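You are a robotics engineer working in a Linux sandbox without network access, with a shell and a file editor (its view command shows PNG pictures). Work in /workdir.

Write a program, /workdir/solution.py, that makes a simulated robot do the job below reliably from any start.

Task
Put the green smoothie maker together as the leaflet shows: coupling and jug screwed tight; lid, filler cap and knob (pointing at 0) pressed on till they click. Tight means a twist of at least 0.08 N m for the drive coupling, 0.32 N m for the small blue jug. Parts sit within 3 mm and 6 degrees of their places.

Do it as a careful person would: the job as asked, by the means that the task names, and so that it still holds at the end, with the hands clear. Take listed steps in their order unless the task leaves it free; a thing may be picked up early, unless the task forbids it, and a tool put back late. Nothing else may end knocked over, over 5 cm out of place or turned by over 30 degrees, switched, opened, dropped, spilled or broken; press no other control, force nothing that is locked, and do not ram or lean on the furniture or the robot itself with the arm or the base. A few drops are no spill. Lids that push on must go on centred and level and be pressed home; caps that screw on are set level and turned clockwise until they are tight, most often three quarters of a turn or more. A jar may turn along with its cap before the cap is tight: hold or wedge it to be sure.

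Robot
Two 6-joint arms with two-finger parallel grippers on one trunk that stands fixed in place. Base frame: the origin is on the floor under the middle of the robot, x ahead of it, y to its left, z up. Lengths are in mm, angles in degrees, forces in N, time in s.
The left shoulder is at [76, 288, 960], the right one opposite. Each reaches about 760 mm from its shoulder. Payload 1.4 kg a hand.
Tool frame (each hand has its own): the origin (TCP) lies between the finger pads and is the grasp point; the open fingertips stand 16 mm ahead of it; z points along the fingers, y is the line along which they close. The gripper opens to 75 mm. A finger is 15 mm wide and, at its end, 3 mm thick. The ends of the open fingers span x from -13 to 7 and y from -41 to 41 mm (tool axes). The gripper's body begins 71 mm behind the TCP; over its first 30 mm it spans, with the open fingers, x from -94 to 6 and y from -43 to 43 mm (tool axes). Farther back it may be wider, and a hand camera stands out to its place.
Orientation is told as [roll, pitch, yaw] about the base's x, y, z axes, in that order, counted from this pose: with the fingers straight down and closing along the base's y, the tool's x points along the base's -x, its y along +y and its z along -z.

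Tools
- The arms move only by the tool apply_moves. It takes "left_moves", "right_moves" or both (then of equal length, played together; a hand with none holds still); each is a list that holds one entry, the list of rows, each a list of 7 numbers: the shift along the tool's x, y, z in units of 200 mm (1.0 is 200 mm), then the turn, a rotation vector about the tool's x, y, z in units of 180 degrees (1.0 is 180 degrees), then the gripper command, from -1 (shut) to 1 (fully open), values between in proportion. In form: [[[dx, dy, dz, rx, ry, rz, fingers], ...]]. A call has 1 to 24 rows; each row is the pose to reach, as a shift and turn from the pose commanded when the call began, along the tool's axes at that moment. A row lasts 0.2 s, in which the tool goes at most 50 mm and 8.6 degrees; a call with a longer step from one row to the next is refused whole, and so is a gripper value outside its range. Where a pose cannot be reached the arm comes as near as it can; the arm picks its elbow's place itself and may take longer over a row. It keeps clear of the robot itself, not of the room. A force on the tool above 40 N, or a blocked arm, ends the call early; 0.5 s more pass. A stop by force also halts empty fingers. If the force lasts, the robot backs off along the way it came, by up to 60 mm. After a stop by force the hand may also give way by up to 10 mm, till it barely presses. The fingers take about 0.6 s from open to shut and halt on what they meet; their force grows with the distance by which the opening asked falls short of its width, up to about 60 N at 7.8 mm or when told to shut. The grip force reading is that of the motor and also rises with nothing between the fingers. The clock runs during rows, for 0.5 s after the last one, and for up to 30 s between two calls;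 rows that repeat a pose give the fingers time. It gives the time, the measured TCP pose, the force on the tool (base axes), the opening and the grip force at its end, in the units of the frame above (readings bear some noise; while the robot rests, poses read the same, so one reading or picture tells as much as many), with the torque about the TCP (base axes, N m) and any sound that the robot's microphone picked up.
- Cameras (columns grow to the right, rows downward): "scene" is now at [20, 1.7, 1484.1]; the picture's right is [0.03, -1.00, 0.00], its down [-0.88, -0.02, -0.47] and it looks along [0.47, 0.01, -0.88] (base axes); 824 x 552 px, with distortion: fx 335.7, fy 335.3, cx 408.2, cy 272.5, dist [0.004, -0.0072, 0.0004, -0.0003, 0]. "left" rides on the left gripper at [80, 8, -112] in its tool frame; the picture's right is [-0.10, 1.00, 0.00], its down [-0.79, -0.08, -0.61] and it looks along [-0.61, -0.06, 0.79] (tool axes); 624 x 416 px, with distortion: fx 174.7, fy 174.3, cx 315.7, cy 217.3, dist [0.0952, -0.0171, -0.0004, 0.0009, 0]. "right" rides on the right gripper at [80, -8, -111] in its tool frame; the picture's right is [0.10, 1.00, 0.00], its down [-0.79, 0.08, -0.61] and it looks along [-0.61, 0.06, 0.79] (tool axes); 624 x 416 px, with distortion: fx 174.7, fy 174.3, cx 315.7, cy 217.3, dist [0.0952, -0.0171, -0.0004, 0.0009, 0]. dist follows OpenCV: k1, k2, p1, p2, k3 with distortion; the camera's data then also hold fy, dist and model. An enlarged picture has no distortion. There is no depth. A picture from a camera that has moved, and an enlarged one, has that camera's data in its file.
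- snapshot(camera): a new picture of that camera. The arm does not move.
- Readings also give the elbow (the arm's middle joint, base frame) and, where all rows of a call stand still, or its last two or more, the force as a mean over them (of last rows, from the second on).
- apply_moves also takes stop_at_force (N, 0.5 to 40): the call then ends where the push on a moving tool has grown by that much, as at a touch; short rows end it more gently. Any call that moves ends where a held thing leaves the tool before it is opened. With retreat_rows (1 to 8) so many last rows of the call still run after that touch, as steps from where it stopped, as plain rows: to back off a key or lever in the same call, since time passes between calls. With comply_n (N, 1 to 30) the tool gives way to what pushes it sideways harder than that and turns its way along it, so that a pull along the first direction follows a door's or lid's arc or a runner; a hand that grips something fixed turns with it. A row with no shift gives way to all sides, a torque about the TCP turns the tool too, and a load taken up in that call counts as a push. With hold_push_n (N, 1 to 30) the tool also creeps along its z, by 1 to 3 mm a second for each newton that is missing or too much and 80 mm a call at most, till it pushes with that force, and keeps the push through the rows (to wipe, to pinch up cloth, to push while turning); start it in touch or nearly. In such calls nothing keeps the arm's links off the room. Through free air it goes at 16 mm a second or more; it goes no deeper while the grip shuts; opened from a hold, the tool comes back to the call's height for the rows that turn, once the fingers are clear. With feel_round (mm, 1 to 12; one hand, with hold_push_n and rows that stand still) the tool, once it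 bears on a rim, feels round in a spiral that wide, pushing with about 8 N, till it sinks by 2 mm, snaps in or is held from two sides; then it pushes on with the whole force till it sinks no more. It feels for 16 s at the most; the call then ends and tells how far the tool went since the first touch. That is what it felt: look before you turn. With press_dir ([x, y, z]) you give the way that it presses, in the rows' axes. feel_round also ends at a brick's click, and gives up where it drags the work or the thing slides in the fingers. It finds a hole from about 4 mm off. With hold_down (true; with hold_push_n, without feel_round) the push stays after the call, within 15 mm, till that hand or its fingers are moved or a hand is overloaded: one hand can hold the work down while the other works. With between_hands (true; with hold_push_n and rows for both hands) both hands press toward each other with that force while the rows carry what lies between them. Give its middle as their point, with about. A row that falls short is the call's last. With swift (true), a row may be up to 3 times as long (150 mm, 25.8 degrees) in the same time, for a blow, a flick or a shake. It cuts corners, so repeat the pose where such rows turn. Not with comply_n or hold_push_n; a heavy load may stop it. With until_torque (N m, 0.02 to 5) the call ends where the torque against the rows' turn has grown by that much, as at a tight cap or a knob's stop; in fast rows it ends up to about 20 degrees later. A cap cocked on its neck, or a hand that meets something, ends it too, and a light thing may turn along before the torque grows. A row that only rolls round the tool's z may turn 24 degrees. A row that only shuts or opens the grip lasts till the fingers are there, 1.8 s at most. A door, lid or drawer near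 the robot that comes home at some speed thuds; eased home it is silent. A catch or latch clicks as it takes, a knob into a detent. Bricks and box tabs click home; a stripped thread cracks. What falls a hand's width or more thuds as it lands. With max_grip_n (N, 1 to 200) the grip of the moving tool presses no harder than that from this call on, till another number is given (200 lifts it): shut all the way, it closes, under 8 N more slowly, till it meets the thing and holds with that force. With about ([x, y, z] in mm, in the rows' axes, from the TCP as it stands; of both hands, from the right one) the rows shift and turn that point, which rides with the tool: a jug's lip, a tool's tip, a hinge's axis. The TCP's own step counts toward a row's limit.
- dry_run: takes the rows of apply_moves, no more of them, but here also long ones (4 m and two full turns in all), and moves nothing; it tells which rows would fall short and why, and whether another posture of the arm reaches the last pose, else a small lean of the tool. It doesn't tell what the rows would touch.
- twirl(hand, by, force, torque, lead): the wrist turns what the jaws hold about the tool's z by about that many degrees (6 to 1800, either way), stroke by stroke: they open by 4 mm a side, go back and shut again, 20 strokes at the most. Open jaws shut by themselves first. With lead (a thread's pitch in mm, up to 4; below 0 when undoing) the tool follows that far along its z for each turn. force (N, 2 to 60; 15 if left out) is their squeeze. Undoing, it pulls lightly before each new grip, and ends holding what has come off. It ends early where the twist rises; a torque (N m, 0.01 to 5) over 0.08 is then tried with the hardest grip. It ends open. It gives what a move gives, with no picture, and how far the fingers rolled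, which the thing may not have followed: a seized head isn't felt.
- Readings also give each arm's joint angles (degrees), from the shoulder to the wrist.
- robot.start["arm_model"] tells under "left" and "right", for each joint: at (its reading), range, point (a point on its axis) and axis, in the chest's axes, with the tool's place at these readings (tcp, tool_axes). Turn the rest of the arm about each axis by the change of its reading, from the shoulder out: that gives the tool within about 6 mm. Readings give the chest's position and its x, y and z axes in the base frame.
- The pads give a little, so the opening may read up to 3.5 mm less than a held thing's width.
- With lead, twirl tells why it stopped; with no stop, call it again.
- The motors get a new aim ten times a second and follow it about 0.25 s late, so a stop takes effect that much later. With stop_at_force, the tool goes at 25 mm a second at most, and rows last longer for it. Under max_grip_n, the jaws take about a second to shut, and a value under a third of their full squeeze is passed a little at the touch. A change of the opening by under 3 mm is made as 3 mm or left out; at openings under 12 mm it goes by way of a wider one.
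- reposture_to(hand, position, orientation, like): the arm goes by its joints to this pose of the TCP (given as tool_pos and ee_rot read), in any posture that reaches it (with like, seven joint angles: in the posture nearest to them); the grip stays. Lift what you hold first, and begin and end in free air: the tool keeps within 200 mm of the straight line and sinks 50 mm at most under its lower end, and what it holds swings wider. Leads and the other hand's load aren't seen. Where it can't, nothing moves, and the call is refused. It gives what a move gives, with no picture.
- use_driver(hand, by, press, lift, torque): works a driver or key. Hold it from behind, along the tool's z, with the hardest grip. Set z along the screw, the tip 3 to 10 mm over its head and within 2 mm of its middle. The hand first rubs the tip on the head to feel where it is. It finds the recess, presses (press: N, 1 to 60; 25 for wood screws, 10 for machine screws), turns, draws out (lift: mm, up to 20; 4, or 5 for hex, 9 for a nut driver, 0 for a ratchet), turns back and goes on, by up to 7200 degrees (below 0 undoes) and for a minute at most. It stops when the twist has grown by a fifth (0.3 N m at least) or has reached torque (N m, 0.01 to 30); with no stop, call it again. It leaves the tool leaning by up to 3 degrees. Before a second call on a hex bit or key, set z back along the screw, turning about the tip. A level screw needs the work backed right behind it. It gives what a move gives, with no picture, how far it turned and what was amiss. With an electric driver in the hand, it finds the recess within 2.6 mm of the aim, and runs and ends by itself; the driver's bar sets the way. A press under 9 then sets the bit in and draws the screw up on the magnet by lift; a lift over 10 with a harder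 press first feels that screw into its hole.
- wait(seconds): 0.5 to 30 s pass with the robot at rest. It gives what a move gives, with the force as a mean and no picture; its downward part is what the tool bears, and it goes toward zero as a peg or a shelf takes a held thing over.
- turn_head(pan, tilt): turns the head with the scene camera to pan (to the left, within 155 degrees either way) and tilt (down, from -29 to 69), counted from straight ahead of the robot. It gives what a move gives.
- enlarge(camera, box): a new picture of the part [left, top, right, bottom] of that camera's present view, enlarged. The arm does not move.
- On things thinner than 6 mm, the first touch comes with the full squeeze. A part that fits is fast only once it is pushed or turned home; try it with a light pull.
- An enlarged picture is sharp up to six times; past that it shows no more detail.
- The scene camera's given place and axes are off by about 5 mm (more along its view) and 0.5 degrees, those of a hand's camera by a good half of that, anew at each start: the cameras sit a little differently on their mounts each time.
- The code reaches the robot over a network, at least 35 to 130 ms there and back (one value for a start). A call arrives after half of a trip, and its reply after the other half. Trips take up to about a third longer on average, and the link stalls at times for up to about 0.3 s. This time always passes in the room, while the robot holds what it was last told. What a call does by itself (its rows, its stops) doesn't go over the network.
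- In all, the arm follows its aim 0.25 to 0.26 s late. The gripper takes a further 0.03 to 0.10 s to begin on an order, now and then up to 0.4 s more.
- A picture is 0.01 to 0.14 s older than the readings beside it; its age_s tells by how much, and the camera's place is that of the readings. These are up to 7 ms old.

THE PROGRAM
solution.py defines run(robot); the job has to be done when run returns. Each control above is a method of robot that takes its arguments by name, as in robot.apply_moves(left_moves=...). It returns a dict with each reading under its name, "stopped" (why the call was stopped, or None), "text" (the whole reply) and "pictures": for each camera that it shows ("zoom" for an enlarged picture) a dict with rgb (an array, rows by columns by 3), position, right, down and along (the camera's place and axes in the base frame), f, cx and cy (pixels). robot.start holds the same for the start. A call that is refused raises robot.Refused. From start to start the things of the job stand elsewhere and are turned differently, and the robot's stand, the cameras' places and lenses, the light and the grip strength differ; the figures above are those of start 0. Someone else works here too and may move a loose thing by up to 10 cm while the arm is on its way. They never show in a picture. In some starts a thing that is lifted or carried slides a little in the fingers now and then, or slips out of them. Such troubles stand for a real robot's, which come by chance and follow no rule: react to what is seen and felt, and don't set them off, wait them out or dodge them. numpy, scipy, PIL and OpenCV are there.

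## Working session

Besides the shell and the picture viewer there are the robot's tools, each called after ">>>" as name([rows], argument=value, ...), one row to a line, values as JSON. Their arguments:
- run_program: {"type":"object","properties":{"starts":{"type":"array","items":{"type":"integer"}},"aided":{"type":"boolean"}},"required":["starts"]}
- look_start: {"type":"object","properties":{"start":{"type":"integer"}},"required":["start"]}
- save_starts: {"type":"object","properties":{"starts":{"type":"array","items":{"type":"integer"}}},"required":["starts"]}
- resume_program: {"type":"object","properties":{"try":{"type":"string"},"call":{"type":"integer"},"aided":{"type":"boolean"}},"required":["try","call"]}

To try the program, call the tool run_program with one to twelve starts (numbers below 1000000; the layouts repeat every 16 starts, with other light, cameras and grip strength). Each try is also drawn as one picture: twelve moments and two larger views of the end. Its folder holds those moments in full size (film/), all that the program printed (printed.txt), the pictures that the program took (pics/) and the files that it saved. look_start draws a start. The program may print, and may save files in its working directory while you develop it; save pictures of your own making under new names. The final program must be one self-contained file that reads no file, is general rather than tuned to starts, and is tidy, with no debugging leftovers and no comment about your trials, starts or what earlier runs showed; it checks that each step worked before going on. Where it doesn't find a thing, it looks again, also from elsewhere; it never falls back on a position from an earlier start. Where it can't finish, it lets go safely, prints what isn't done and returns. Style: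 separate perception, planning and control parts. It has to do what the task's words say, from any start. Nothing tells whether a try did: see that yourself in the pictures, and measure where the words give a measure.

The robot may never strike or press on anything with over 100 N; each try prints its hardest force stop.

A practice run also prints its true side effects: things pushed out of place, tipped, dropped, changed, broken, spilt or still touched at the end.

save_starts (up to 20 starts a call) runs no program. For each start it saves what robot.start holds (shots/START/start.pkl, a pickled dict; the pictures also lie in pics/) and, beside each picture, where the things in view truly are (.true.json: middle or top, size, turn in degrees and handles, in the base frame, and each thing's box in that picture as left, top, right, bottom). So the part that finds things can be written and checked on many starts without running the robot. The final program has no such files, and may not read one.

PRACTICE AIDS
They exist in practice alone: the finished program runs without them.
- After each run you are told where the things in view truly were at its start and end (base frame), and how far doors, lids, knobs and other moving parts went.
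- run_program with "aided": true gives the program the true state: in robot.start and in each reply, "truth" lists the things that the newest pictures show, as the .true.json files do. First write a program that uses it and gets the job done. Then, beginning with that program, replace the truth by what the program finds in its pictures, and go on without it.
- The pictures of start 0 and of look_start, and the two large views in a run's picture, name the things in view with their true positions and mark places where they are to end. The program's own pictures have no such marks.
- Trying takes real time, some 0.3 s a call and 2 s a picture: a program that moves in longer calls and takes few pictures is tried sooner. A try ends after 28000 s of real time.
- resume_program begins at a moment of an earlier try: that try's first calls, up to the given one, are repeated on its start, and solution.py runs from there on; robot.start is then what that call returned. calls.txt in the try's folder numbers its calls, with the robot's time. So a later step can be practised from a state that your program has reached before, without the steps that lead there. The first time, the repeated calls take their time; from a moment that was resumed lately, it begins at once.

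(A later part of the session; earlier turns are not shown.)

```bash
cd /workdir; ls; wc -l src/*.py *.py
```

```text
__pycache__
base1.pkl
baseviews.pkl
build.sh
bundle.py
cal12.pkl
cal12b.pkl
dev.py
devvis.py
dv.py
exp1.py
exp2.py
exp3.py
exp4.py
exp_knob.py
exp_left.py
exp_pull.py
fails.py
glyphs.pkl
harness.py
ik.py
ims_base.pkl
ims_foot.pkl
ims_knob.pkl
kin.py
lg.sh
mont.py
pics
res1.pkl
runs
shapes0.py
shapes1.py
shots
solution.py
src
src_v1
start0
t1.py
t10.py
t11.py
t12.py
t13.py
t14.py
t15.py
t16.py
t17.py
t18.py
t2.py
t3.py
t4.py
t5.py
t6.py
t7.py
t8.py
t9.py
vis0.py
which.py
    99 src/a_head.py
   148 src/b_models.py
    81 src/b_parts.py
   213 src/c_fit.py
   178 src/d_calib.py
    68 src/f_kin.py
   202 src/g_plan.py
   178 src/h_control.py
   218 src/i_job.py
    28 bundle.py
    38 dev.py
    71 devvis.py
     5 dv.py
   137 exp1.py
    55 exp2.py
    31 exp3.py
    63 exp4.py
    57 exp_knob.py
    60 exp_left.py
    42 exp_pull.py
     8 fails.py
    56 harness.py
    38 ik.py
    39 kin.py
    12 mont.py
    36 shapes0.py
    33 shapes1.py
  1506 solution.py
    15 t1.py
    24 t10.py
    15 t11.py
    12 t12.py
     6 t13.py
    19 t14.py
     9 t15.py
     8 t16.py
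    24 t17.py
    40 t18.py
    18 t2.py
    13 t3.py
    22 t4.py
    28 t5.py
    19 t6.py
    20 t7.py
    21 t8.py
    16 t9.py
    14 vis0.py
     2 which.py
  4045 total
```

```bash
cd /workdir; cat src/a_head.py src/b_models.py src/b_parts.py
```

```text
"""Puts the smoothie maker together in the leaflet's order.

Lengths are in mm and angles in degrees. The file has these parts: geometry,
part models, perception, planning, control and the job's steps.
"""
import cv2
import numpy as np
from scipy.optimize import least_squares
from scipy.spatial.transform import Rotation

# =============================================================================
# Geometry
# =============================================================================

UP = np.array([0.0, 0.0, 1.0])
TOOL_DOWN = np.diag([-1.0, 1.0, -1.0])


def unit(v):
    v = np.asarray(v, float)
    return v / (np.linalg.norm(v, axis=-1, keepdims=True) + 1e-12)


def wrap(angle, period=360.0):
    return (angle + period / 2) % period - period / 2


def rot(vector):
    return Rotation.from_rotvec(np.radians(np.asarray(vector, float))).as_matrix()


def rot_vector(matrix):
    return np.degrees(Rotation.from_matrix(matrix).as_rotvec())


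def rot_z(angle):
    c, s = np.cos(np.radians(angle)), np.sin(np.radians(angle))
    return np.array([[c, -s, 0], [s, c, 0], [0, 0, 1.0]])


def rot_between(a, b):
    axis = np.cross(a, b)
    return rot(unit(axis) * np.degrees(np.arctan2(np.linalg.norm(axis), np.dot(a, b))))


def heading(angle):
    return rot_z(angle)[:, 0]


def bearing(v):
    return np.degrees(np.arctan2(v[1], v[0]))


class Pose:
    """A rigid transform."""

    def __init__(self, p=(0, 0, 0), R=None):
        self.p = np.array(p, float)
        self.R = np.eye(3) if R is None else np.array(R, float)

    def __matmul__(self, other):
        if isinstance(other, Pose):
            return Pose(self.p + self.R @ other.p, self.R @ other.R)
        return np.asarray(other, float) @ self.R.T + self.p

    @property
    def inv(self):
        return Pose(-self.R.T @ self.p, self.R.T)

    @property
    def yaw(self):
        return bearing(rot_between(self.R[:, 2], UP) @ self.R[:, 0])

    @property
    def tilt(self):
        return np.degrees(np.arccos(np.clip(self.R[2, 2], -1, 1)))

    def shifted(self, by):
        return Pose(self.p + by, self.R)

    def raised(self, by):
        return self.shifted(UP * by)

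    def turned(self, vector, about):
        R = rot(vector)
        return Pose(about + R @ (self.p - about), R @ self.R)

    def toward(self, other, share):
        turn = rot((1 - share) * rot_vector(self.R @ other.R.T))
        return Pose(self.p + share * (other.p - self.p), turn @ other.R)

    def gap(self, other):
        """Distance and angle to another pose."""
        return np.linalg.norm(other.p - self.p), np.linalg.norm(rot_vector(other.R @ self.R.T))


def upright(p, yaw=0.0):
    return Pose(p, rot_z(yaw))


# =============================================================================
# Part models. A part's frame has its origin in the middle of its underside.
# =============================================================================


def box_edges(low, high):
    corners = [np.where([i, j, k], high, low) for i in (0, 1) for j in (0, 1) for k in (0, 1)]
    return [(a, b) for n, a in enumerate(corners) for b in corners[n + 1:] if np.count_nonzero(a != b) == 1]


def fillet(r, z, size):
    """Profile points of a rounded upper outer edge."""
    return [(r - size + size * np.cos(a), z - size + size * np.sin(a)) for a in np.radians([0, 30, 60, 90])]


def rounded_edges(low, high, radius):
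    """The edges of a box with rounded edges, as rods that show only toward the outside."""
    middle = np.add(low, high) / 2
    return [(a, b, radius, np.sign(np.round((a + b) / 2 - middle, 3)))
            for a, b in box_edges(np.add(low, radius), np.subtract(high, radius))]


def stroke(points, width):
    """Both borders of a painted line."""
    points = np.array(points, float)
    sides = width / 2 * unit(np.cross(np.diff(points, axis=0), UP))
    return [(a + k * s, b + k * s) for a, b, s in zip(points, points[1:], sides) for k in (-1, 1)]


class Shape:
    """A solid of revolution with boxes and round rods, and the lines that a picture shows of it.

    The profile runs counter-clockwise in the (r, z) plane; a third entry marks an edge that
    shows even where it is no outline. Outlines are used between the heights in `outline`.
    """

    CELL = 0.25

    def __init__(self, profile, boxes=(), cuts=(), rods=(), lines=(), outline=(-1, 999), clear=False, spacing=2.0):
        self.profile = np.array([p[:2] for p in profile], float)
        self.rods = [(np.array(a, float), np.array(b, float), r, unit(rest[0]) if rest else None) for a, b, r, *rest in rods]
        self.sharp = [len(p) > 2 for p in profile]
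        self.boxes = [np.array(b, float) for b in boxes]
        self.cuts = [np.array(b, float) for b in cuts]
        self.lines = [np.array(line, float) for line in lines]
        self.outline, self.clear, self.spacing = outline, clear, spacing
        self.radius, self.height = self.profile.max(axis=0)
        step = np.roll(self.profile, -1, axis=0) - self.profile
        self.normals = unit(step[:, ::-1] * [1, -1])
        section = np.zeros((int(self.height / self.CELL) + 8, int(self.radius / self.CELL) + 8), np.uint8)
        mirrored = np.where(self.profile[:, :1] > 0, self.profile, self.profile - [2, 0])
        cv2.fillPoly(section, [np.round(mirrored / self.CELL + [0, 3]).astype(np.int32)], 1)
        self.section = cv2.erode(section, np.ones((5, 5), np.uint8)) > 0

    @staticmethod
    def _in_box(points, box, grow):
        return np.all((points > box[0] - grow) & (points < box[1] + grow), axis=-1)

    def contains(self, points):
        rows, cols = self.section.shape
        r = np.clip(np.hypot(points[..., 0], points[..., 1]) / self.CELL, 0, cols - 1).astype(int)
        z = np.clip(points[..., 2] / self.CELL + 3.5, 0, rows - 1).astype(int)
        inside = self.section[z, r] & (not self.clear)
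        for box in self.cuts:
            inside &= ~self._in_box(points, box, 0.4)
        for box in self.boxes:
            inside |= self._in_box(points, box, -0.5)
        return inside

    def _rims(self, eye):
        for i, (r, z) in enumerate(self.profile):
            if r < 1 or not self.outline[0] <= z <= self.outline[1]:
                continue
            a = np.linspace(0, 2 * np.pi, max(16, int(2 * np.pi * r / self.spacing)), endpoint=False)
            out = np.stack([np.cos(a), np.sin(a), 0 * a], axis=1)
            points = r * out + z * UP
            facing = [np.sum((n[0] * out + n[1] * UP) * (eye - points), axis=1) > 0
                      for n in (self.normals[i - 1], self.normals[i])]
            keep = facing[0] != facing[1]
            if self.sharp[i]:
                keep |= facing[0] | self.clear
            for box in self.cuts:
                keep &= ~self._in_box(points, box, 1.0)
            yield points[keep], np.cross(UP, out[keep])

    def _flanks(self, eye):
        for (r0, z0), (r1, z1), (nr, nz) in zip(self.profile, np.roll(self.profile, -1, axis=0), self.normals):
            if nr < 0.2 or z0 < self.outline[0] or z1 > self.outline[1]:
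                continue
            cosine = (nr * r0 - nz * (eye[2] - z0)) / (nr * np.hypot(eye[0], eye[1]) + 1e-9)
            if abs(cosine) < 1:
                for side in (-1, 1):
                    out = heading(bearing(eye) + side * np.degrees(np.arccos(cosine)))
                    yield r0 * out + z0 * UP, r1 * out + z1 * UP

    def _rod_sides(self, eye):
        for a, b, radius, outward in self.rods:
            across = unit(np.cross(b - a, eye - a))
            for side in (across, -across):
                if outward is None or side @ outward > 0.7:
                    yield a + radius * side, b + radius * side

    def edges(self, eye, marks=False):
        """Points and tangents of the edges that may show from the eye; with marks, those that tell the yaw."""
        parts = [np.zeros((2, 0, 3))] if marks else list(self._rims(eye))
        for a, b in [*(() if marks else self._flanks(eye)), *self._rod_sides(eye), *self.lines]:
            count = int(round(np.linalg.norm(b - a) / self.spacing))
            share = (np.arange(count)[:, None] + 0.5) / max(count, 1)
            parts.append((a + share * (b - a), np.tile(unit(b - a), (count, 1))))
        return np.vstack([p for p, _ in parts]), np.vstack([t for _, t in parts])


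class Stack:
    """Several shapes at fixed poses, taken as one."""

    def __init__(self, members):
        self.members = members
        self.radius = max(shape.radius for shape, _ in members)
        self.height = max(shape.height + pose.p[2] for shape, pose in members)

    def contains(self, points):
        return np.any([shape.contains(pose.inv @ points) for shape, pose in self.members], axis=0)

    def edges(self, eye, marks=False):
        found = [(pose, *shape.edges(pose.inv @ eye, marks)) for shape, pose in self.members]
        return np.vstack([pose @ p for pose, p, _ in found]), np.vstack([t @ pose.R.T for pose, _, t in found])


class Fingers:
    """The gripper as a solid in the tool's frame; it hides what lies behind it."""

    def __init__(self, opening):
        self.half = opening / 2

    def contains(self, points):
        x, y, z = points[..., 0], np.abs(points[..., 1]), points[..., 2]
        back = 16 - z
        finger = (back > -2) & (back < 90) & (x < 9) & (x > -5 - 0.9 * back)
        finger &= (y > self.half - 0.3) & (y < self.half + 5 + 0.42 * back)
        return finger | ((z < -68) & (z > -220) & (x < 9) & (x > -97) & (y < 48))


def finger_outlines(opening):
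    """The edges of both fingertips as the hand's camera sees them, in the tool's frame."""
    outline = np.array([(7, 19, -38), (7, 7.6, -10.85), (7, 2.9, 16), (7, 0, 16), (-4.7, 0, 16), (-24.1, 0, -8)])
    sides = [(outline + [0, opening / 2, 0]) * [1, side, 1] for side in (-1, 1)]
    return Shape([(0, 0), (0.5, 0), (0, 0.5)], lines=[line for side in sides for line in zip(side, side[1:])], spacing=1.0)


TABLE, TRAY = 740.0, 744.0
COLLAR_FLOOR, COLLAR_TOP, COLLAR_IN, COLLAR_OUT, SLOT = 92.75, 104.0, 35.75, 45.0, 7.75
SHAFT = np.array([94.0, 0.0, 34.5])
FOOT_FLOOR = 19.0
DIGITS = (
    [[(0, 5.1), (-1.7, 4.6), (-2.8, 3.3), (-3.35, 1.2), (-3.35, -1.2), (-2.8, -3.3), (-1.7, -4.6), (0, -5.1), (1.7, -4.6),
      (2.8, -3.3), (3.35, -1.2), (3.35, 1.2), (2.8, 3.3), (1.7, 4.6)],
     [(0, 3.6), (-1.1, 3), (-1.5, 1.2), (-1.5, -1.2), (-1.1, -3), (0, -3.6), (1.1, -3), (1.5, -1.2), (1.5, 1.2), (1.1, 3)]],
    [[(1, 5.05), (-0.8, 5.05), (-3.3, 3.4), (-3.3, 1.9), (-0.85, 3.4), (-0.85, -3.55), (-3.35, -3.55), (-3.35, -5.05),
      (3.35, -5.05), (3.35, -3.55), (1, -3.55)]],
    [[(2, 4.7), (0, 5.1), (-2.2, 4.4), (-3.3, 2.4), (-1.5, 2.2), (-0.9, 3.3), (0.3, 3.6), (1.3, 3.1), (1.5, 2), (0.8, 0.8),
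      (-2.9, -2.9), (-3.45, -3.8), (-3.45, -5.05), (3.45, -5.05), (3.45, -3.55), (-1.3, -3.55), (2.3, -0.1), (3.2, 1.4), (3.2, 3.2)]],
    [[(0, 5.05), (-2.3, 4.3), (-3.3, 2.5), (-1.5, 2.3), (-0.6, 3.5), (1, 3.3), (1.4, 1.8), (0.5, 0.9), (-1, 0.8), (-1, -0.7),
      (1.1, -1), (1.7, -2.2), (1, -3.3), (-0.8, -3.3), (-1.7, -2.1), (-3.5, -2.3), (-2.3, -4.4), (0, -5.05), (2.3, -4.5),
      (3.5, -2.9), (3.3, -1.2), (1.6, 0.1), (3, 1.2), (3.3, 3), (2.2, 4.5)]])


def base_shape():
    """The motor base: x points from the collar to the panel, the slots and the "0" lie along y."""
    lines = []
    for end in (-1, 1):
        for side in (-SLOT, SLOT):
            a, b = (np.array([side, end * np.sqrt(r * r - SLOT * SLOT), COLLAR_TOP]) for r in (COLLAR_IN, COLLAR_OUT))
            down = (COLLAR_FLOOR - COLLAR_TOP) * UP
            lines += [(a, b), (a, a + down), (b, b + down)]
    for number, outlines in enumerate(DIGITS):
        middle = SHAFT + [-0.5, -0.25, 0] + 26.2 * heading(45 * number - 90)
        for outline in outlines:
            points = [middle + [-v, u, 0] for u, v in outline]
            lines += zip(points, points[1:] + points[:1])
    rods = [rod for rod in rounded_edges((50, -44.15, 2.8), (135, 44.15, SHAFT[2]), 6.2) if rod[3][0] >= 0]
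    rods += [(SHAFT, SHAFT + 7.5 * UP, 3), (COLLAR_FLOOR * UP, (COLLAR_FLOOR + 6.3) * UP, 3)]
    profile = [(0, 4), (63, 4), (61, 40), (51, COLLAR_FLOOR - 3), (48, COLLAR_FLOOR), (COLLAR_OUT, COLLAR_FLOOR, 1),
               (COLLAR_OUT, COLLAR_TOP, 1), (COLLAR_IN, COLLAR_TOP, 1), (COLLAR_IN, COLLAR_FLOOR, 1), (0, COLLAR_FLOOR)]
    return Shape(profile, boxes=[[(40, -42.5, 4.5), (133.4, 42.5, 33)]], rods=rods, lines=lines, spacing=1.8,
                 cuts=[[(-SLOT, -50, COLLAR_FLOOR), (SLOT, 50, COLLAR_TOP + 2)]], outline=(COLLAR_FLOOR - 0.1, 999))


LUGS = [[(33, -6.5, 0), (45.25, 6.5, 10)], [(-45.25, -6.5, 0), (-33, 6.5, 10)]]
HANDLE = [((57, 0, 131.3), (78, 0, 129.5), 7), ((90.2, 0, 118), (86.2, 0, 74), 7), ((78, 0, 64.8), (52, 0, 55.3), 7)]
JUG_WALL = Shape([(26.5, 0), (30, 0), (30, 12), (42.4, 30.5), (54.4, 140), (54.4, 146), (40.4, 30.5), (26.5, 10.5)],
                 rods=HANDLE, clear=True, spacing=3, outline=(-1, 141))
JUG_BEAD = Shape([(54 + 1.5 * np.cos(a), 148.5 + 1.5 * np.sin(a)) for a in np.radians(range(-165, 180, 30))], spacing=2.5)
SHAPES = {
    "base": base_shape(),
    "knob": Shape([(0, 0), (16, 0), *fillet(16, 18, 3.5), (0, 18)], lines=stroke([(3, 0, 18.3), (15, 0, 18.3)], 2.5),
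                  spacing=1.2),
    "coupling": Shape([(3.5, 0), (15, 0), (15, 9, 1), (3.5, 9, 1)], spacing=1.2),
    "foot": Shape([(0, 0), (35, 0), (35, 32, 1), (32.5, 32), (31.25, 30.2, 1), (31.25, FOOT_FLOOR, 1), (0, FOOT_FLOOR)],
                  boxes=LUGS, lines=[edge for lug in LUGS for edge in box_edges(*lug)]),
    "ring": Shape([(23, 0), (29.5, 0), (29.5, 4, 1), (23, 4, 1)], spacing=1.5),
    "jug": Stack([(JUG_WALL, Pose()), (JUG_BEAD, Pose())]),
    "lid": Shape([(0, 0), (49.5, 0), (49.5, 10.5), (58, 10.5), (58, 15, 1), (26, 15), (26, 30, 1), (20, 30, 1), (18, 28),
                  (18, 10), (0, 10)], spacing=2.5),
    "cap": Shape([(0, 0), (16.5, 0), (16.5, 7.5), (22, 7.5), *fillet(22, 28, 4.5), (0, 28)], spacing=1.5),
}
MARKED = ("base", "knob", "foot", "jug")


class Seat:
    """Where a part ends on its host, and how far above that it first meets the host.

    A part with a period fits only at turns that are multiples of it. The focus is the middle and
    the size of the spot on the host that is watched while the part goes in.
    """

    def __init__(self, host, pose, entry, focus, period=0):
        self.host, self.pose, self.entry, self.focus, self.period = host, pose, entry, focus, period


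SEATS = {
    "knob": Seat("base", upright(SHAFT, -90), 8.3, ((104, 0, 36), 42), period=360),
    "coupling": Seat("base", upright((COLLAR_FLOOR - 0.5) * UP), 7.8, ((0, 0, 98), 45)),
    "foot": Seat("base", upright((COLLAR_FLOOR - 0.5) * UP, 90), 11.75, ((0, 0, 98), 45), period=180),
    "ring": Seat("foot", upright(FOOT_FLOOR * UP), 13.0, ((0, 0, 22), 36)),
    "jug": Seat("foot", upright((FOOT_FLOOR + 4) * UP), 9.0, ((0, 0, 22), 36)),
    "lid": Seat("jug", upright(139.5 * UP), 10.5, ((0, 0, 125), 60)),
    "cap": Seat("lid", upright(22.5 * UP), 7.5, ((0, 0, 22), 50)),
}
```

```bash
cd /workdir; cat src/c_fit.py src/d_calib.py
```

```text
# =============================================================================
# Perception: pictures and model fitting
# =============================================================================


def camera_pose(picture):
    axes = np.array([picture["right"], picture["down"], picture["along"]]).T
    return Pose(picture["position"], Rotation.from_matrix(axes).as_matrix())


class View:
    """A picture without distortion and the pose of the camera that took it."""

    def __init__(self, picture, pose=None):
        self.f = float(picture["f"])
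        self.centre = np.array([picture["cx"], picture["cy"]], float)
        self.rgb = np.ascontiguousarray(picture["rgb"])
        if picture.get("dist") is not None:
            lens = np.array([[self.f, 0, self.centre[0]], [0, picture["fy"], self.centre[1]], [0, 0, 1]])
            ideal = np.array([[self.f, 0, self.centre[0]], [0, self.f, self.centre[1]], [0, 0, 1]])
            self.rgb = cv2.undistort(self.rgb, lens, np.array(picture["dist"], float), None, ideal)
        self.pose = pose or camera_pose(picture)
        self.size = np.array(self.rgb.shape[1::-1])
        self._tone = None
        self._grain = {}

    def project(self, points):
        q = self.pose.inv @ points
        return q[..., :2] / np.maximum(q[..., 2:], 1e-3) * self.f + self.centre

    def ray(self, pixels):
        flat = (np.asarray(pixels, float) - self.centre) / self.f
        return unit(np.concatenate([flat, np.ones(flat.shape[:-1] + (1,))], axis=-1) @ self.pose.R.T)

    def on_level(self, pixels, z):
        ray = self.ray(pixels)
        return self.pose.p + ray * (z - self.pose.p[2]) / np.minimum(ray[..., 2:], -1e-3)

    def scale(self, point):
        """Pixels per millimetre at a point."""
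        return self.f / max((self.pose.inv @ point)[2], 10.0)

    def shows(self, pixels, border=2):
        return np.all((pixels > border) & (pixels < self.size - 1 - border), axis=-1)

    @property
    def tone(self):
        """Brightness and two colour differences, on a scale that evens out the exposure."""
        if self._tone is None:
            level = np.log(cv2.GaussianBlur(self.rgb.astype(np.float32), (0, 0), 0.9) + 25)
            mix = np.array([[0.3, 0.5, 0.2], [1.0, -1.0, 0.0], [0.4, 0.4, -0.8]], np.float32)
            self._tone = level @ mix.T
        return self._tone

    def grain(self, shrink):
        """The direction of the edges as a double-angle field, in a picture so many times smaller."""
        if shrink not in self._grain:
            tone = cv2.GaussianBlur(self.tone, (0, 0), 0.5 * shrink)[::shrink, ::shrink]
            gx, gy = (cv2.Sobel(tone, cv2.CV_32F, *d) / 8 for d in ((1, 0), (0, 1)))
            power = (gx * gx + gy * gy).sum(axis=2) + 0.012 ** 2
            field = np.dstack([(gx * gx - gy * gy).sum(axis=2), (2 * gx * gy).sum(axis=2)]) / power[..., None]
            self._grain[shrink] = cv2.GaussianBlur(field, (0, 0), 0.7)
        return self._grain[shrink]


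def sample(image, pixels):
    flat = np.asarray(pixels, np.float32).reshape(len(pixels), -1, 2)
    values = cv2.remap(image, flat, None, cv2.INTER_LINEAR, borderMode=cv2.BORDER_REPLICATE)
    return values.reshape(np.shape(pixels)[:-1] + image.shape[2:])


def hidden(points, eye, solids):
    """Which points are hidden from the eye by any of the (solid, pose) pairs."""
    steps = np.concatenate([np.arange(1.0, 20), np.arange(20, 130, 2.5)])
    path = points[:, None] + unit(eye - points)[:, None] * steps[:, None]
    covered = np.zeros(len(points), bool)
    for solid, pose in solids:
        covered |= solid.contains(pose.inv @ path).any(axis=1)
    return covered


def visible_edges(view, shape, pose, others=(), marks=False):
    points, tangents = shape.edges(pose.inv @ view.pose.p, marks)
    near = view.shows(view.project(pose @ points), -100)
    points, tangents = points[near], tangents[near]
    keep = ~hidden(pose @ points, view.pose.p, [(shape, pose), *others])
    return points[keep], tangents[keep]


def edge_pixels(view, pose, points, tangents):
    pixels = view.project(pose @ points)
    along = unit(view.project(pose @ (points + 0.1 * tangents)) - pixels)
    return pixels, along[:, ::-1] * [1, -1]


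def double_angle(normals):
    return np.stack([normals[:, 0] ** 2 - normals[:, 1] ** 2, 2 * normals[:, 0] * normals[:, 1]], axis=1)


def best_yaw(view, shape, pose, turns, others=()):
    """The pose turned about its axis by that one of turns which fits the shape's marks best."""
    shrink = int(np.clip(round(0.5 * view.scale(pose.p)), 1, 4))
    scores = []
    for turn in turns:
        turned = pose @ upright((0, 0, 0), turn)
        pixels, normals = edge_pixels(view, turned, *visible_edges(view, shape, turned, others, marks=True))
        agreement = np.sum(sample(view.grain(shrink), pixels / shrink) * double_angle(normals), axis=1) if len(pixels) else []
        scores.append(np.sum(agreement * view.shows(pixels)) / (len(pixels) + 10))
    return pose @ upright((0, 0, 0), turns[np.argmax(scores)])


def match_template(view, pixels, normals, reach, shrink):
    """The best shift (pixels, within reach) of a set of edges over the picture, and its score."""
    field = view.grain(shrink)
    span = int(np.ceil(reach / shrink))
    cells = np.round(pixels / shrink).astype(int)
    low, high = cells.min(axis=0), cells.max(axis=0)
    template = np.zeros((high[1] - low[1] + 1, high[0] - low[0] + 1, 2), np.float32)
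    np.add.at(template, (cells[:, 1] - low[1], cells[:, 0] - low[0]), double_angle(normals) / len(pixels))
    size = tuple(int(v) for v in high - low + 1 + 2 * span)
    move = np.float32([[1, 0, span - low[0]], [0, 1, span - low[1]]])
    scores = cv2.matchTemplate(cv2.warpAffine(field, move, size), template, cv2.TM_CCORR)
    _, best, _, where = cv2.minMaxLoc(scores)
    return (np.array(where) - span) * shrink, best


def search(view, shape, guesses, reach, others=(), level=False):
    """Slides each guessed pose over the picture by up to reach mm; gives (score, pose), best first.

    With level, the pose keeps its height; otherwise it keeps its distance from the camera.
    """
    found = []
    for pose in guesses:
        points, tangents = visible_edges(view, shape, pose, others)
        if len(points) < 12:
            continue
        middle = pose @ points.mean(axis=0)
        scale = view.scale(middle)
        pixels, normals = edge_pixels(view, pose, points, tangents)
        shrink = int(np.clip(round(scale * max(0.7, shape.radius / 45)), 1, 6))
        shift, score = match_template(view, pixels, normals, min(reach * scale, 400), shrink)
        pixel = view.project(middle) + shift
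        if level:
            moved = view.on_level(pixel, middle[2])
        else:
            ray = view.ray(pixel)
            moved = view.pose.p + ray * (view.f / scale) / (ray @ view.pose.R[:, 2])
        found.append((score, pose.shifted(moved - middle)))
    return sorted(found, key=lambda item: -item[0])


def nearest_edges(view, pixels, normals, spread):
    """For each model edge: the offset (pixels) to the likeliest picture edge, and its weight."""
    reach = int(np.ceil(2.5 * spread)) + 2
    offsets = np.arange(-reach, reach + 1.0)
    along = normals[:, ::-1] * [-1, 1]
    grid = (pixels[:, None, None] + offsets[:, None, None] * normals[:, None, None]
            + np.array([-2.0, 0.0, 2.0])[:, None] * along[:, None, None])
    profile = sample(view.tone, grid).mean(axis=2)
    slope = np.linalg.norm(profile[:, 2:] - profile[:, :-2], axis=2) / 2
    plain = slope * np.exp(profile[:, 1:-1, 0])
    left, middle, right = plain[:, :-2], plain[:, 1:-1], plain[:, 2:]
    position = offsets[2:-2] + np.clip(0.5 * (left - right) / np.minimum(left - 2 * middle + right, -1e-9), -0.5, 0.5)
    slope = slope[:, 1:-1]
    strength = np.where((middle >= left) & (middle > right), slope ** 2 / (slope ** 2 + 0.02 ** 2), 0)
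    merit = strength * slope ** 0.3 * np.exp(-0.5 * (position / (1.5 * spread)) ** 2)
    rows, best = np.arange(len(pixels)), merit.argmax(axis=1)
    return position[rows, best], strength[rows, best] * view.shows(pixels, 3)


class Fit:
    """A fitted pose, the share of the model's edges that the picture bears out, and its information."""

    def __init__(self, pose, quality, count, information):
        self.pose, self.quality, self.count, self.information = pose, quality, count, information


def refine(view, shape, pose, others=(), prior=None, slack=(20, 20, 20, 4, 4, 10), start=1.5):
    """Fits a pose to the picture's edges, starting within about `start` mm of them.

    The pose is drawn toward the prior with the given slack (mm and degrees, in the prior's axes).
    """
    prior = prior or pose
    axes = np.kron(np.eye(2), prior.R)
    stiffness = axes @ np.diag(1 / np.array(slack, float) ** 2) @ axes.T
    scale = view.scale(pose.p)
    floor = max(0.8, 0.2 * scale)
    information = np.zeros((6, 6))
    for turn, spread in enumerate(np.geomspace(max(start * scale, 1.5 * floor), floor, 9)):
        if turn % 3 == 0:
            points, tangents = visible_edges(view, shape, pose, others)
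        if len(points) < 12:
            return Fit(pose, 0.0, 0, information)
        pixels, normals = edge_pixels(view, pose, points, tangents)
        offset, strength = nearest_edges(view, pixels, normals, min(spread, 25))
        local = view.pose.inv @ (pose @ points)
        depth = np.maximum(local[:, 2:], 10)
        toward = np.hstack([normals, -np.sum(normals * local[:, :2] / depth, axis=1, keepdims=True)])
        toward = (view.f / depth * toward) @ view.pose.R.T
        jacobian = np.hstack([toward, np.radians(np.cross(points @ pose.R.T, toward))])
        away = np.concatenate([pose.p - prior.p, rot_vector(pose.R @ prior.R.T)])
        step = np.zeros(6)
        for _ in range(3):
            weight = strength / (1 + ((offset - jacobian @ step) / spread) ** 2) ** 2 / (3 * spread) ** 2
            information = jacobian.T @ (weight[:, None] * jacobian)
            step = np.linalg.solve(information + stiffness, jacobian.T @ (weight * offset) - stiffness @ away)
        pose = Pose(pose.p + step[:3], rot(step[3:]) @ pose.R)
    inside = view.shows(pixels, 3)
    close = np.abs(offset - jacobian @ step) < 1.6 * floor
    quality = np.sum(close * np.minimum(1, 2.5 * strength)) / max(inside.sum(), 0.6 * len(inside))
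    return Fit(pose, quality, int(inside.sum()), information)



def settle_fit(view, shape, pose, others, slack, sweep):
    """Refines a rough pose, trying the yaws within sweep on the way."""
    rough = refine(view, shape, pose, others, slack=slack, start=1.5 + shape.radius / 25).pose
    if sweep:
        rough = best_yaw(view, shape, rough, np.arange(-sweep, sweep + 1, 1.5), others)
        pose = pose @ upright((0, 0, 0), wrap(rough.yaw - pose.yaw))
    return refine(view, shape, rough, others, prior=pose, slack=slack, start=1.2)


def locate(view, shape, guesses, reach, others=(), slack=(20, 20, 2, 1, 1, 15), level=True, sweep=0, enough=0.85):
    """The best fit that a search round the guessed poses leads to."""
    best = Fit(guesses[0], 0.0, 0, np.zeros((6, 6)))
    for _, pose in search(view, shape, guesses, reach, others, level)[:4]:
        best = max(best, settle_fit(view, shape, pose, others, slack, sweep), key=lambda fit: fit.quality)
        if best.quality > enough:
            break
    return best


def variants(view, pose, middle, depth, tilt, yaw=0):
    """The pose, nearer and farther along the line of sight, tipped to and from the camera, and turned."""
    point = pose @ middle
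    ahead = unit(point - view.pose.p)
    return [pose.turned(a * unit(np.cross(ahead, UP)) + b * UP, point).shifted(d * ahead)
            for d in sorted({-depth, 0, depth}) for a in sorted({-tilt, 0, tilt}) for b in sorted({-yaw, 0, yaw})]


# =============================================================================
# Perception: where a hand and its camera truly are
# =============================================================================


class Calibration:
    """An arm's joint offsets and camera mount, from what its camera saw of its fingers and of the base."""

    PRIOR = np.array([2.0] * 6 + [0.3] * 3)
    NOISE = np.array([0.6] * 3 + [0.25] * 3)

    def __init__(self, linkage, mount):
        self.linkage, self.mount = linkage, mount
        self.values = np.zeros(9)
        self.sightings = []
        self.landmarks = []

    @property
    def offsets(self):
        return self.values[:6]

    def tool(self, joints):
        return self.linkage.forward(joints + self.offsets)

    def camera(self, joints, values=None):
        values = self.values if values is None else values
        return self.linkage.forward(joints + values[:6]) @ Pose(R=rot(values[6:9])) @ self.mount

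    def fit_mount(self, view, opening):
        """Corrects the camera's place on the hand by the fingertips; tells whether they were clear to see."""
        tool = view.pose @ self.mount.inv
        fit = locate(view, finger_outlines(opening), variants(view, tool, (0, 0, 0), 6, 0), 14,
                     slack=(5, 5, 5, 0.3, 0.3, 0.3), level=False)
        if fit.quality > 0.85:
            self.mount = fit.pose.inv @ view.pose
        return fit.quality > 0.85

    def add_landmark(self, expected):
        """Begins a series of sightings of a thing that stands level, about at that pose."""
        self.landmarks.append([expected, np.zeros(3)])

    def landmark(self, index=-1, shift=None):
        expected, known = self.landmarks[index]
        x, y, yaw = known if shift is None else shift
        return upright(expected.p + [x, y, 0], expected.yaw + yaw)

    def note(self, view, fit):
        """Adds a sighting of the last landmark; the one that then fits worst is dropped if it is far off."""
        spread = np.linalg.inv(fit.information + 1e-4 * np.eye(6)) + np.diag(self.NOISE ** 2)
        self.sightings.append((len(self.landmarks) - 1, view.joints, view.pose.inv @ fit.pose,
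                               np.linalg.inv(np.linalg.cholesky(spread))))
        misfits = self._solve()
        if len(misfits) > 2 and misfits.max() > 7:
            del self.sightings[misfits.argmax()]
            self._solve()

    def _solve(self):
        def residuals(values):
            shifts = values[9:].reshape(-1, 3)
            parts = [values[:9] / self.PRIOR, shifts.ravel() / 6]
            for index, joints, seen, whiten in self.sightings:
                pose, place = self.camera(joints, values) @ seen, self.landmark(index, shifts[index])
                parts.append(whiten @ np.concatenate([pose.p - place.p, rot_vector(pose.R @ place.R.T)]))
            return np.concatenate(parts)

        start = np.concatenate([self.values] + [shift for _, shift in self.landmarks])
        result = least_squares(residuals, start, loss="soft_l1", f_scale=2.0, ftol=1e-4)
        self.values = result.x[:9]
        for landmark, shift in zip(self.landmarks, result.x[9:].reshape(-1, 3)):
            landmark[1] = shift
        misfits = np.linalg.norm(result.fun[len(start):].reshape(-1, 6), axis=1)
        log('cal', self.values, fp(self.landmark()), misfits)  # dev
        return misfits


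# =============================================================================
# Perception: keeping track of the things
# =============================================================================


class Trouble(Exception):
    """A step did not go as planned."""


def extent(name):
    """The middle of a thing and the radius of a picture that shows it."""
    shape = SHAPES[name]
    return ((30, 0, 70), 85) if name == "base" else (shape.height / 2 * UP, max(shape.radius, shape.height / 2))


class Scene:
    """Where the things stand, which of them are mounted on the base, and where one sits in a hand."""

    SURE = 0.62

    def __init__(self):
        self.things = {"table": Pose(), "mounting plate": Pose()}
        self.mounted = ["base"]
        self.held = {}

    def around(self, *leaving_out):
        return {name: pose for name, pose in self.things.items() if name not in leaving_out and name not in self.held}

    def seat(self, name, turn=0.0):
        return self.things[SEATS[name].host] @ SEATS[name].pose @ upright((0, 0, 0), turn)

    def update(self, name, pose):
        """Notes a thing's pose; what is mounted moves along."""
        if name in self.mounted:
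            old = self.things.get(name, pose)
            turn = wrap(pose.yaw - old.yaw) * (name == "base")
            for other in self.mounted:
                self.things[other] = self.things.get(other, pose).turned(turn * UP, old.p).shifted(pose.p - old.p)
        self.things[name] = pose

    def screens(self, arm, name):
        """What may hide a thing from a hand's camera."""
        near = [(SHAPES[other], pose) for other, pose in self.around(name).items()
                if other in SHAPES and other != "jug" and np.linalg.norm((pose.p - arm.pose.p)[:2]) < 170]
        held = [(SHAPES[other], arm.pose @ pose) for other, pose in self.held.items() if other != name]
        return [(Fingers(arm.width + 2 * (arm.opening == 0)), arm.pose), *near, *held]

    def sight(self, arm, name, reach=8.0, tilt=1.5, focus=None):
        """Fits a thing in the hand's picture, within reach (mm) of where it is thought to be."""
        shape, held = SHAPES[name], self.held.get(name)
        middle, size = focus or extent(name)
        view = arm.look((arm.pose @ held if held else self.things[name]) @ middle, 1.15 * size + reach)
        guess, others = arm.pose @ held if held else self.things[name], self.screens(arm, name)
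        slack = (4 + reach / 2,) * 3 + (tilt, tilt, 8)
        sweep = 15 * (name in MARKED and (name != "base" or reach > 8))
        fit = locate(view, shape, [guess], reach, others, slack, level=False, sweep=sweep)
        if fit.quality < 0.7 + 0.15 * (reach > 8):
            guesses = variants(view, guess, middle, min(reach, 10), 4 * (tilt > 2) * max(1, tilt / 5), 8 * (name == "base"))
            fit = max(fit, locate(view, shape, guesses, reach + 8, others, slack, level=False, sweep=sweep),
                      key=lambda found: found.quality)
        show(view, [(shape, fit.pose)], '%s %.2f' % (name, fit.quality), others)  # dev
        log('held' if held else 'look', name, fp(fit.pose), 'q %.2f' % fit.quality, fit.count, 'moved', fit.pose.p - guess.p, 'true', arm.robot.tinfo(name))  # dev
        return view, fit

    def inspect(self, arm, name, **options):
        """Finds a thing anew, standing or in the hand, and gives its pose."""
        _, fit = self.sight(arm, name, **options)
        if fit.quality < self.SURE:
            raise Trouble(f"the {name} is not where it was")
        if name in self.held:
            self.held[name] = arm.pose.inv @ fit.pose
        else:
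            self.update(name, fit.pose)
        return fit.pose
```

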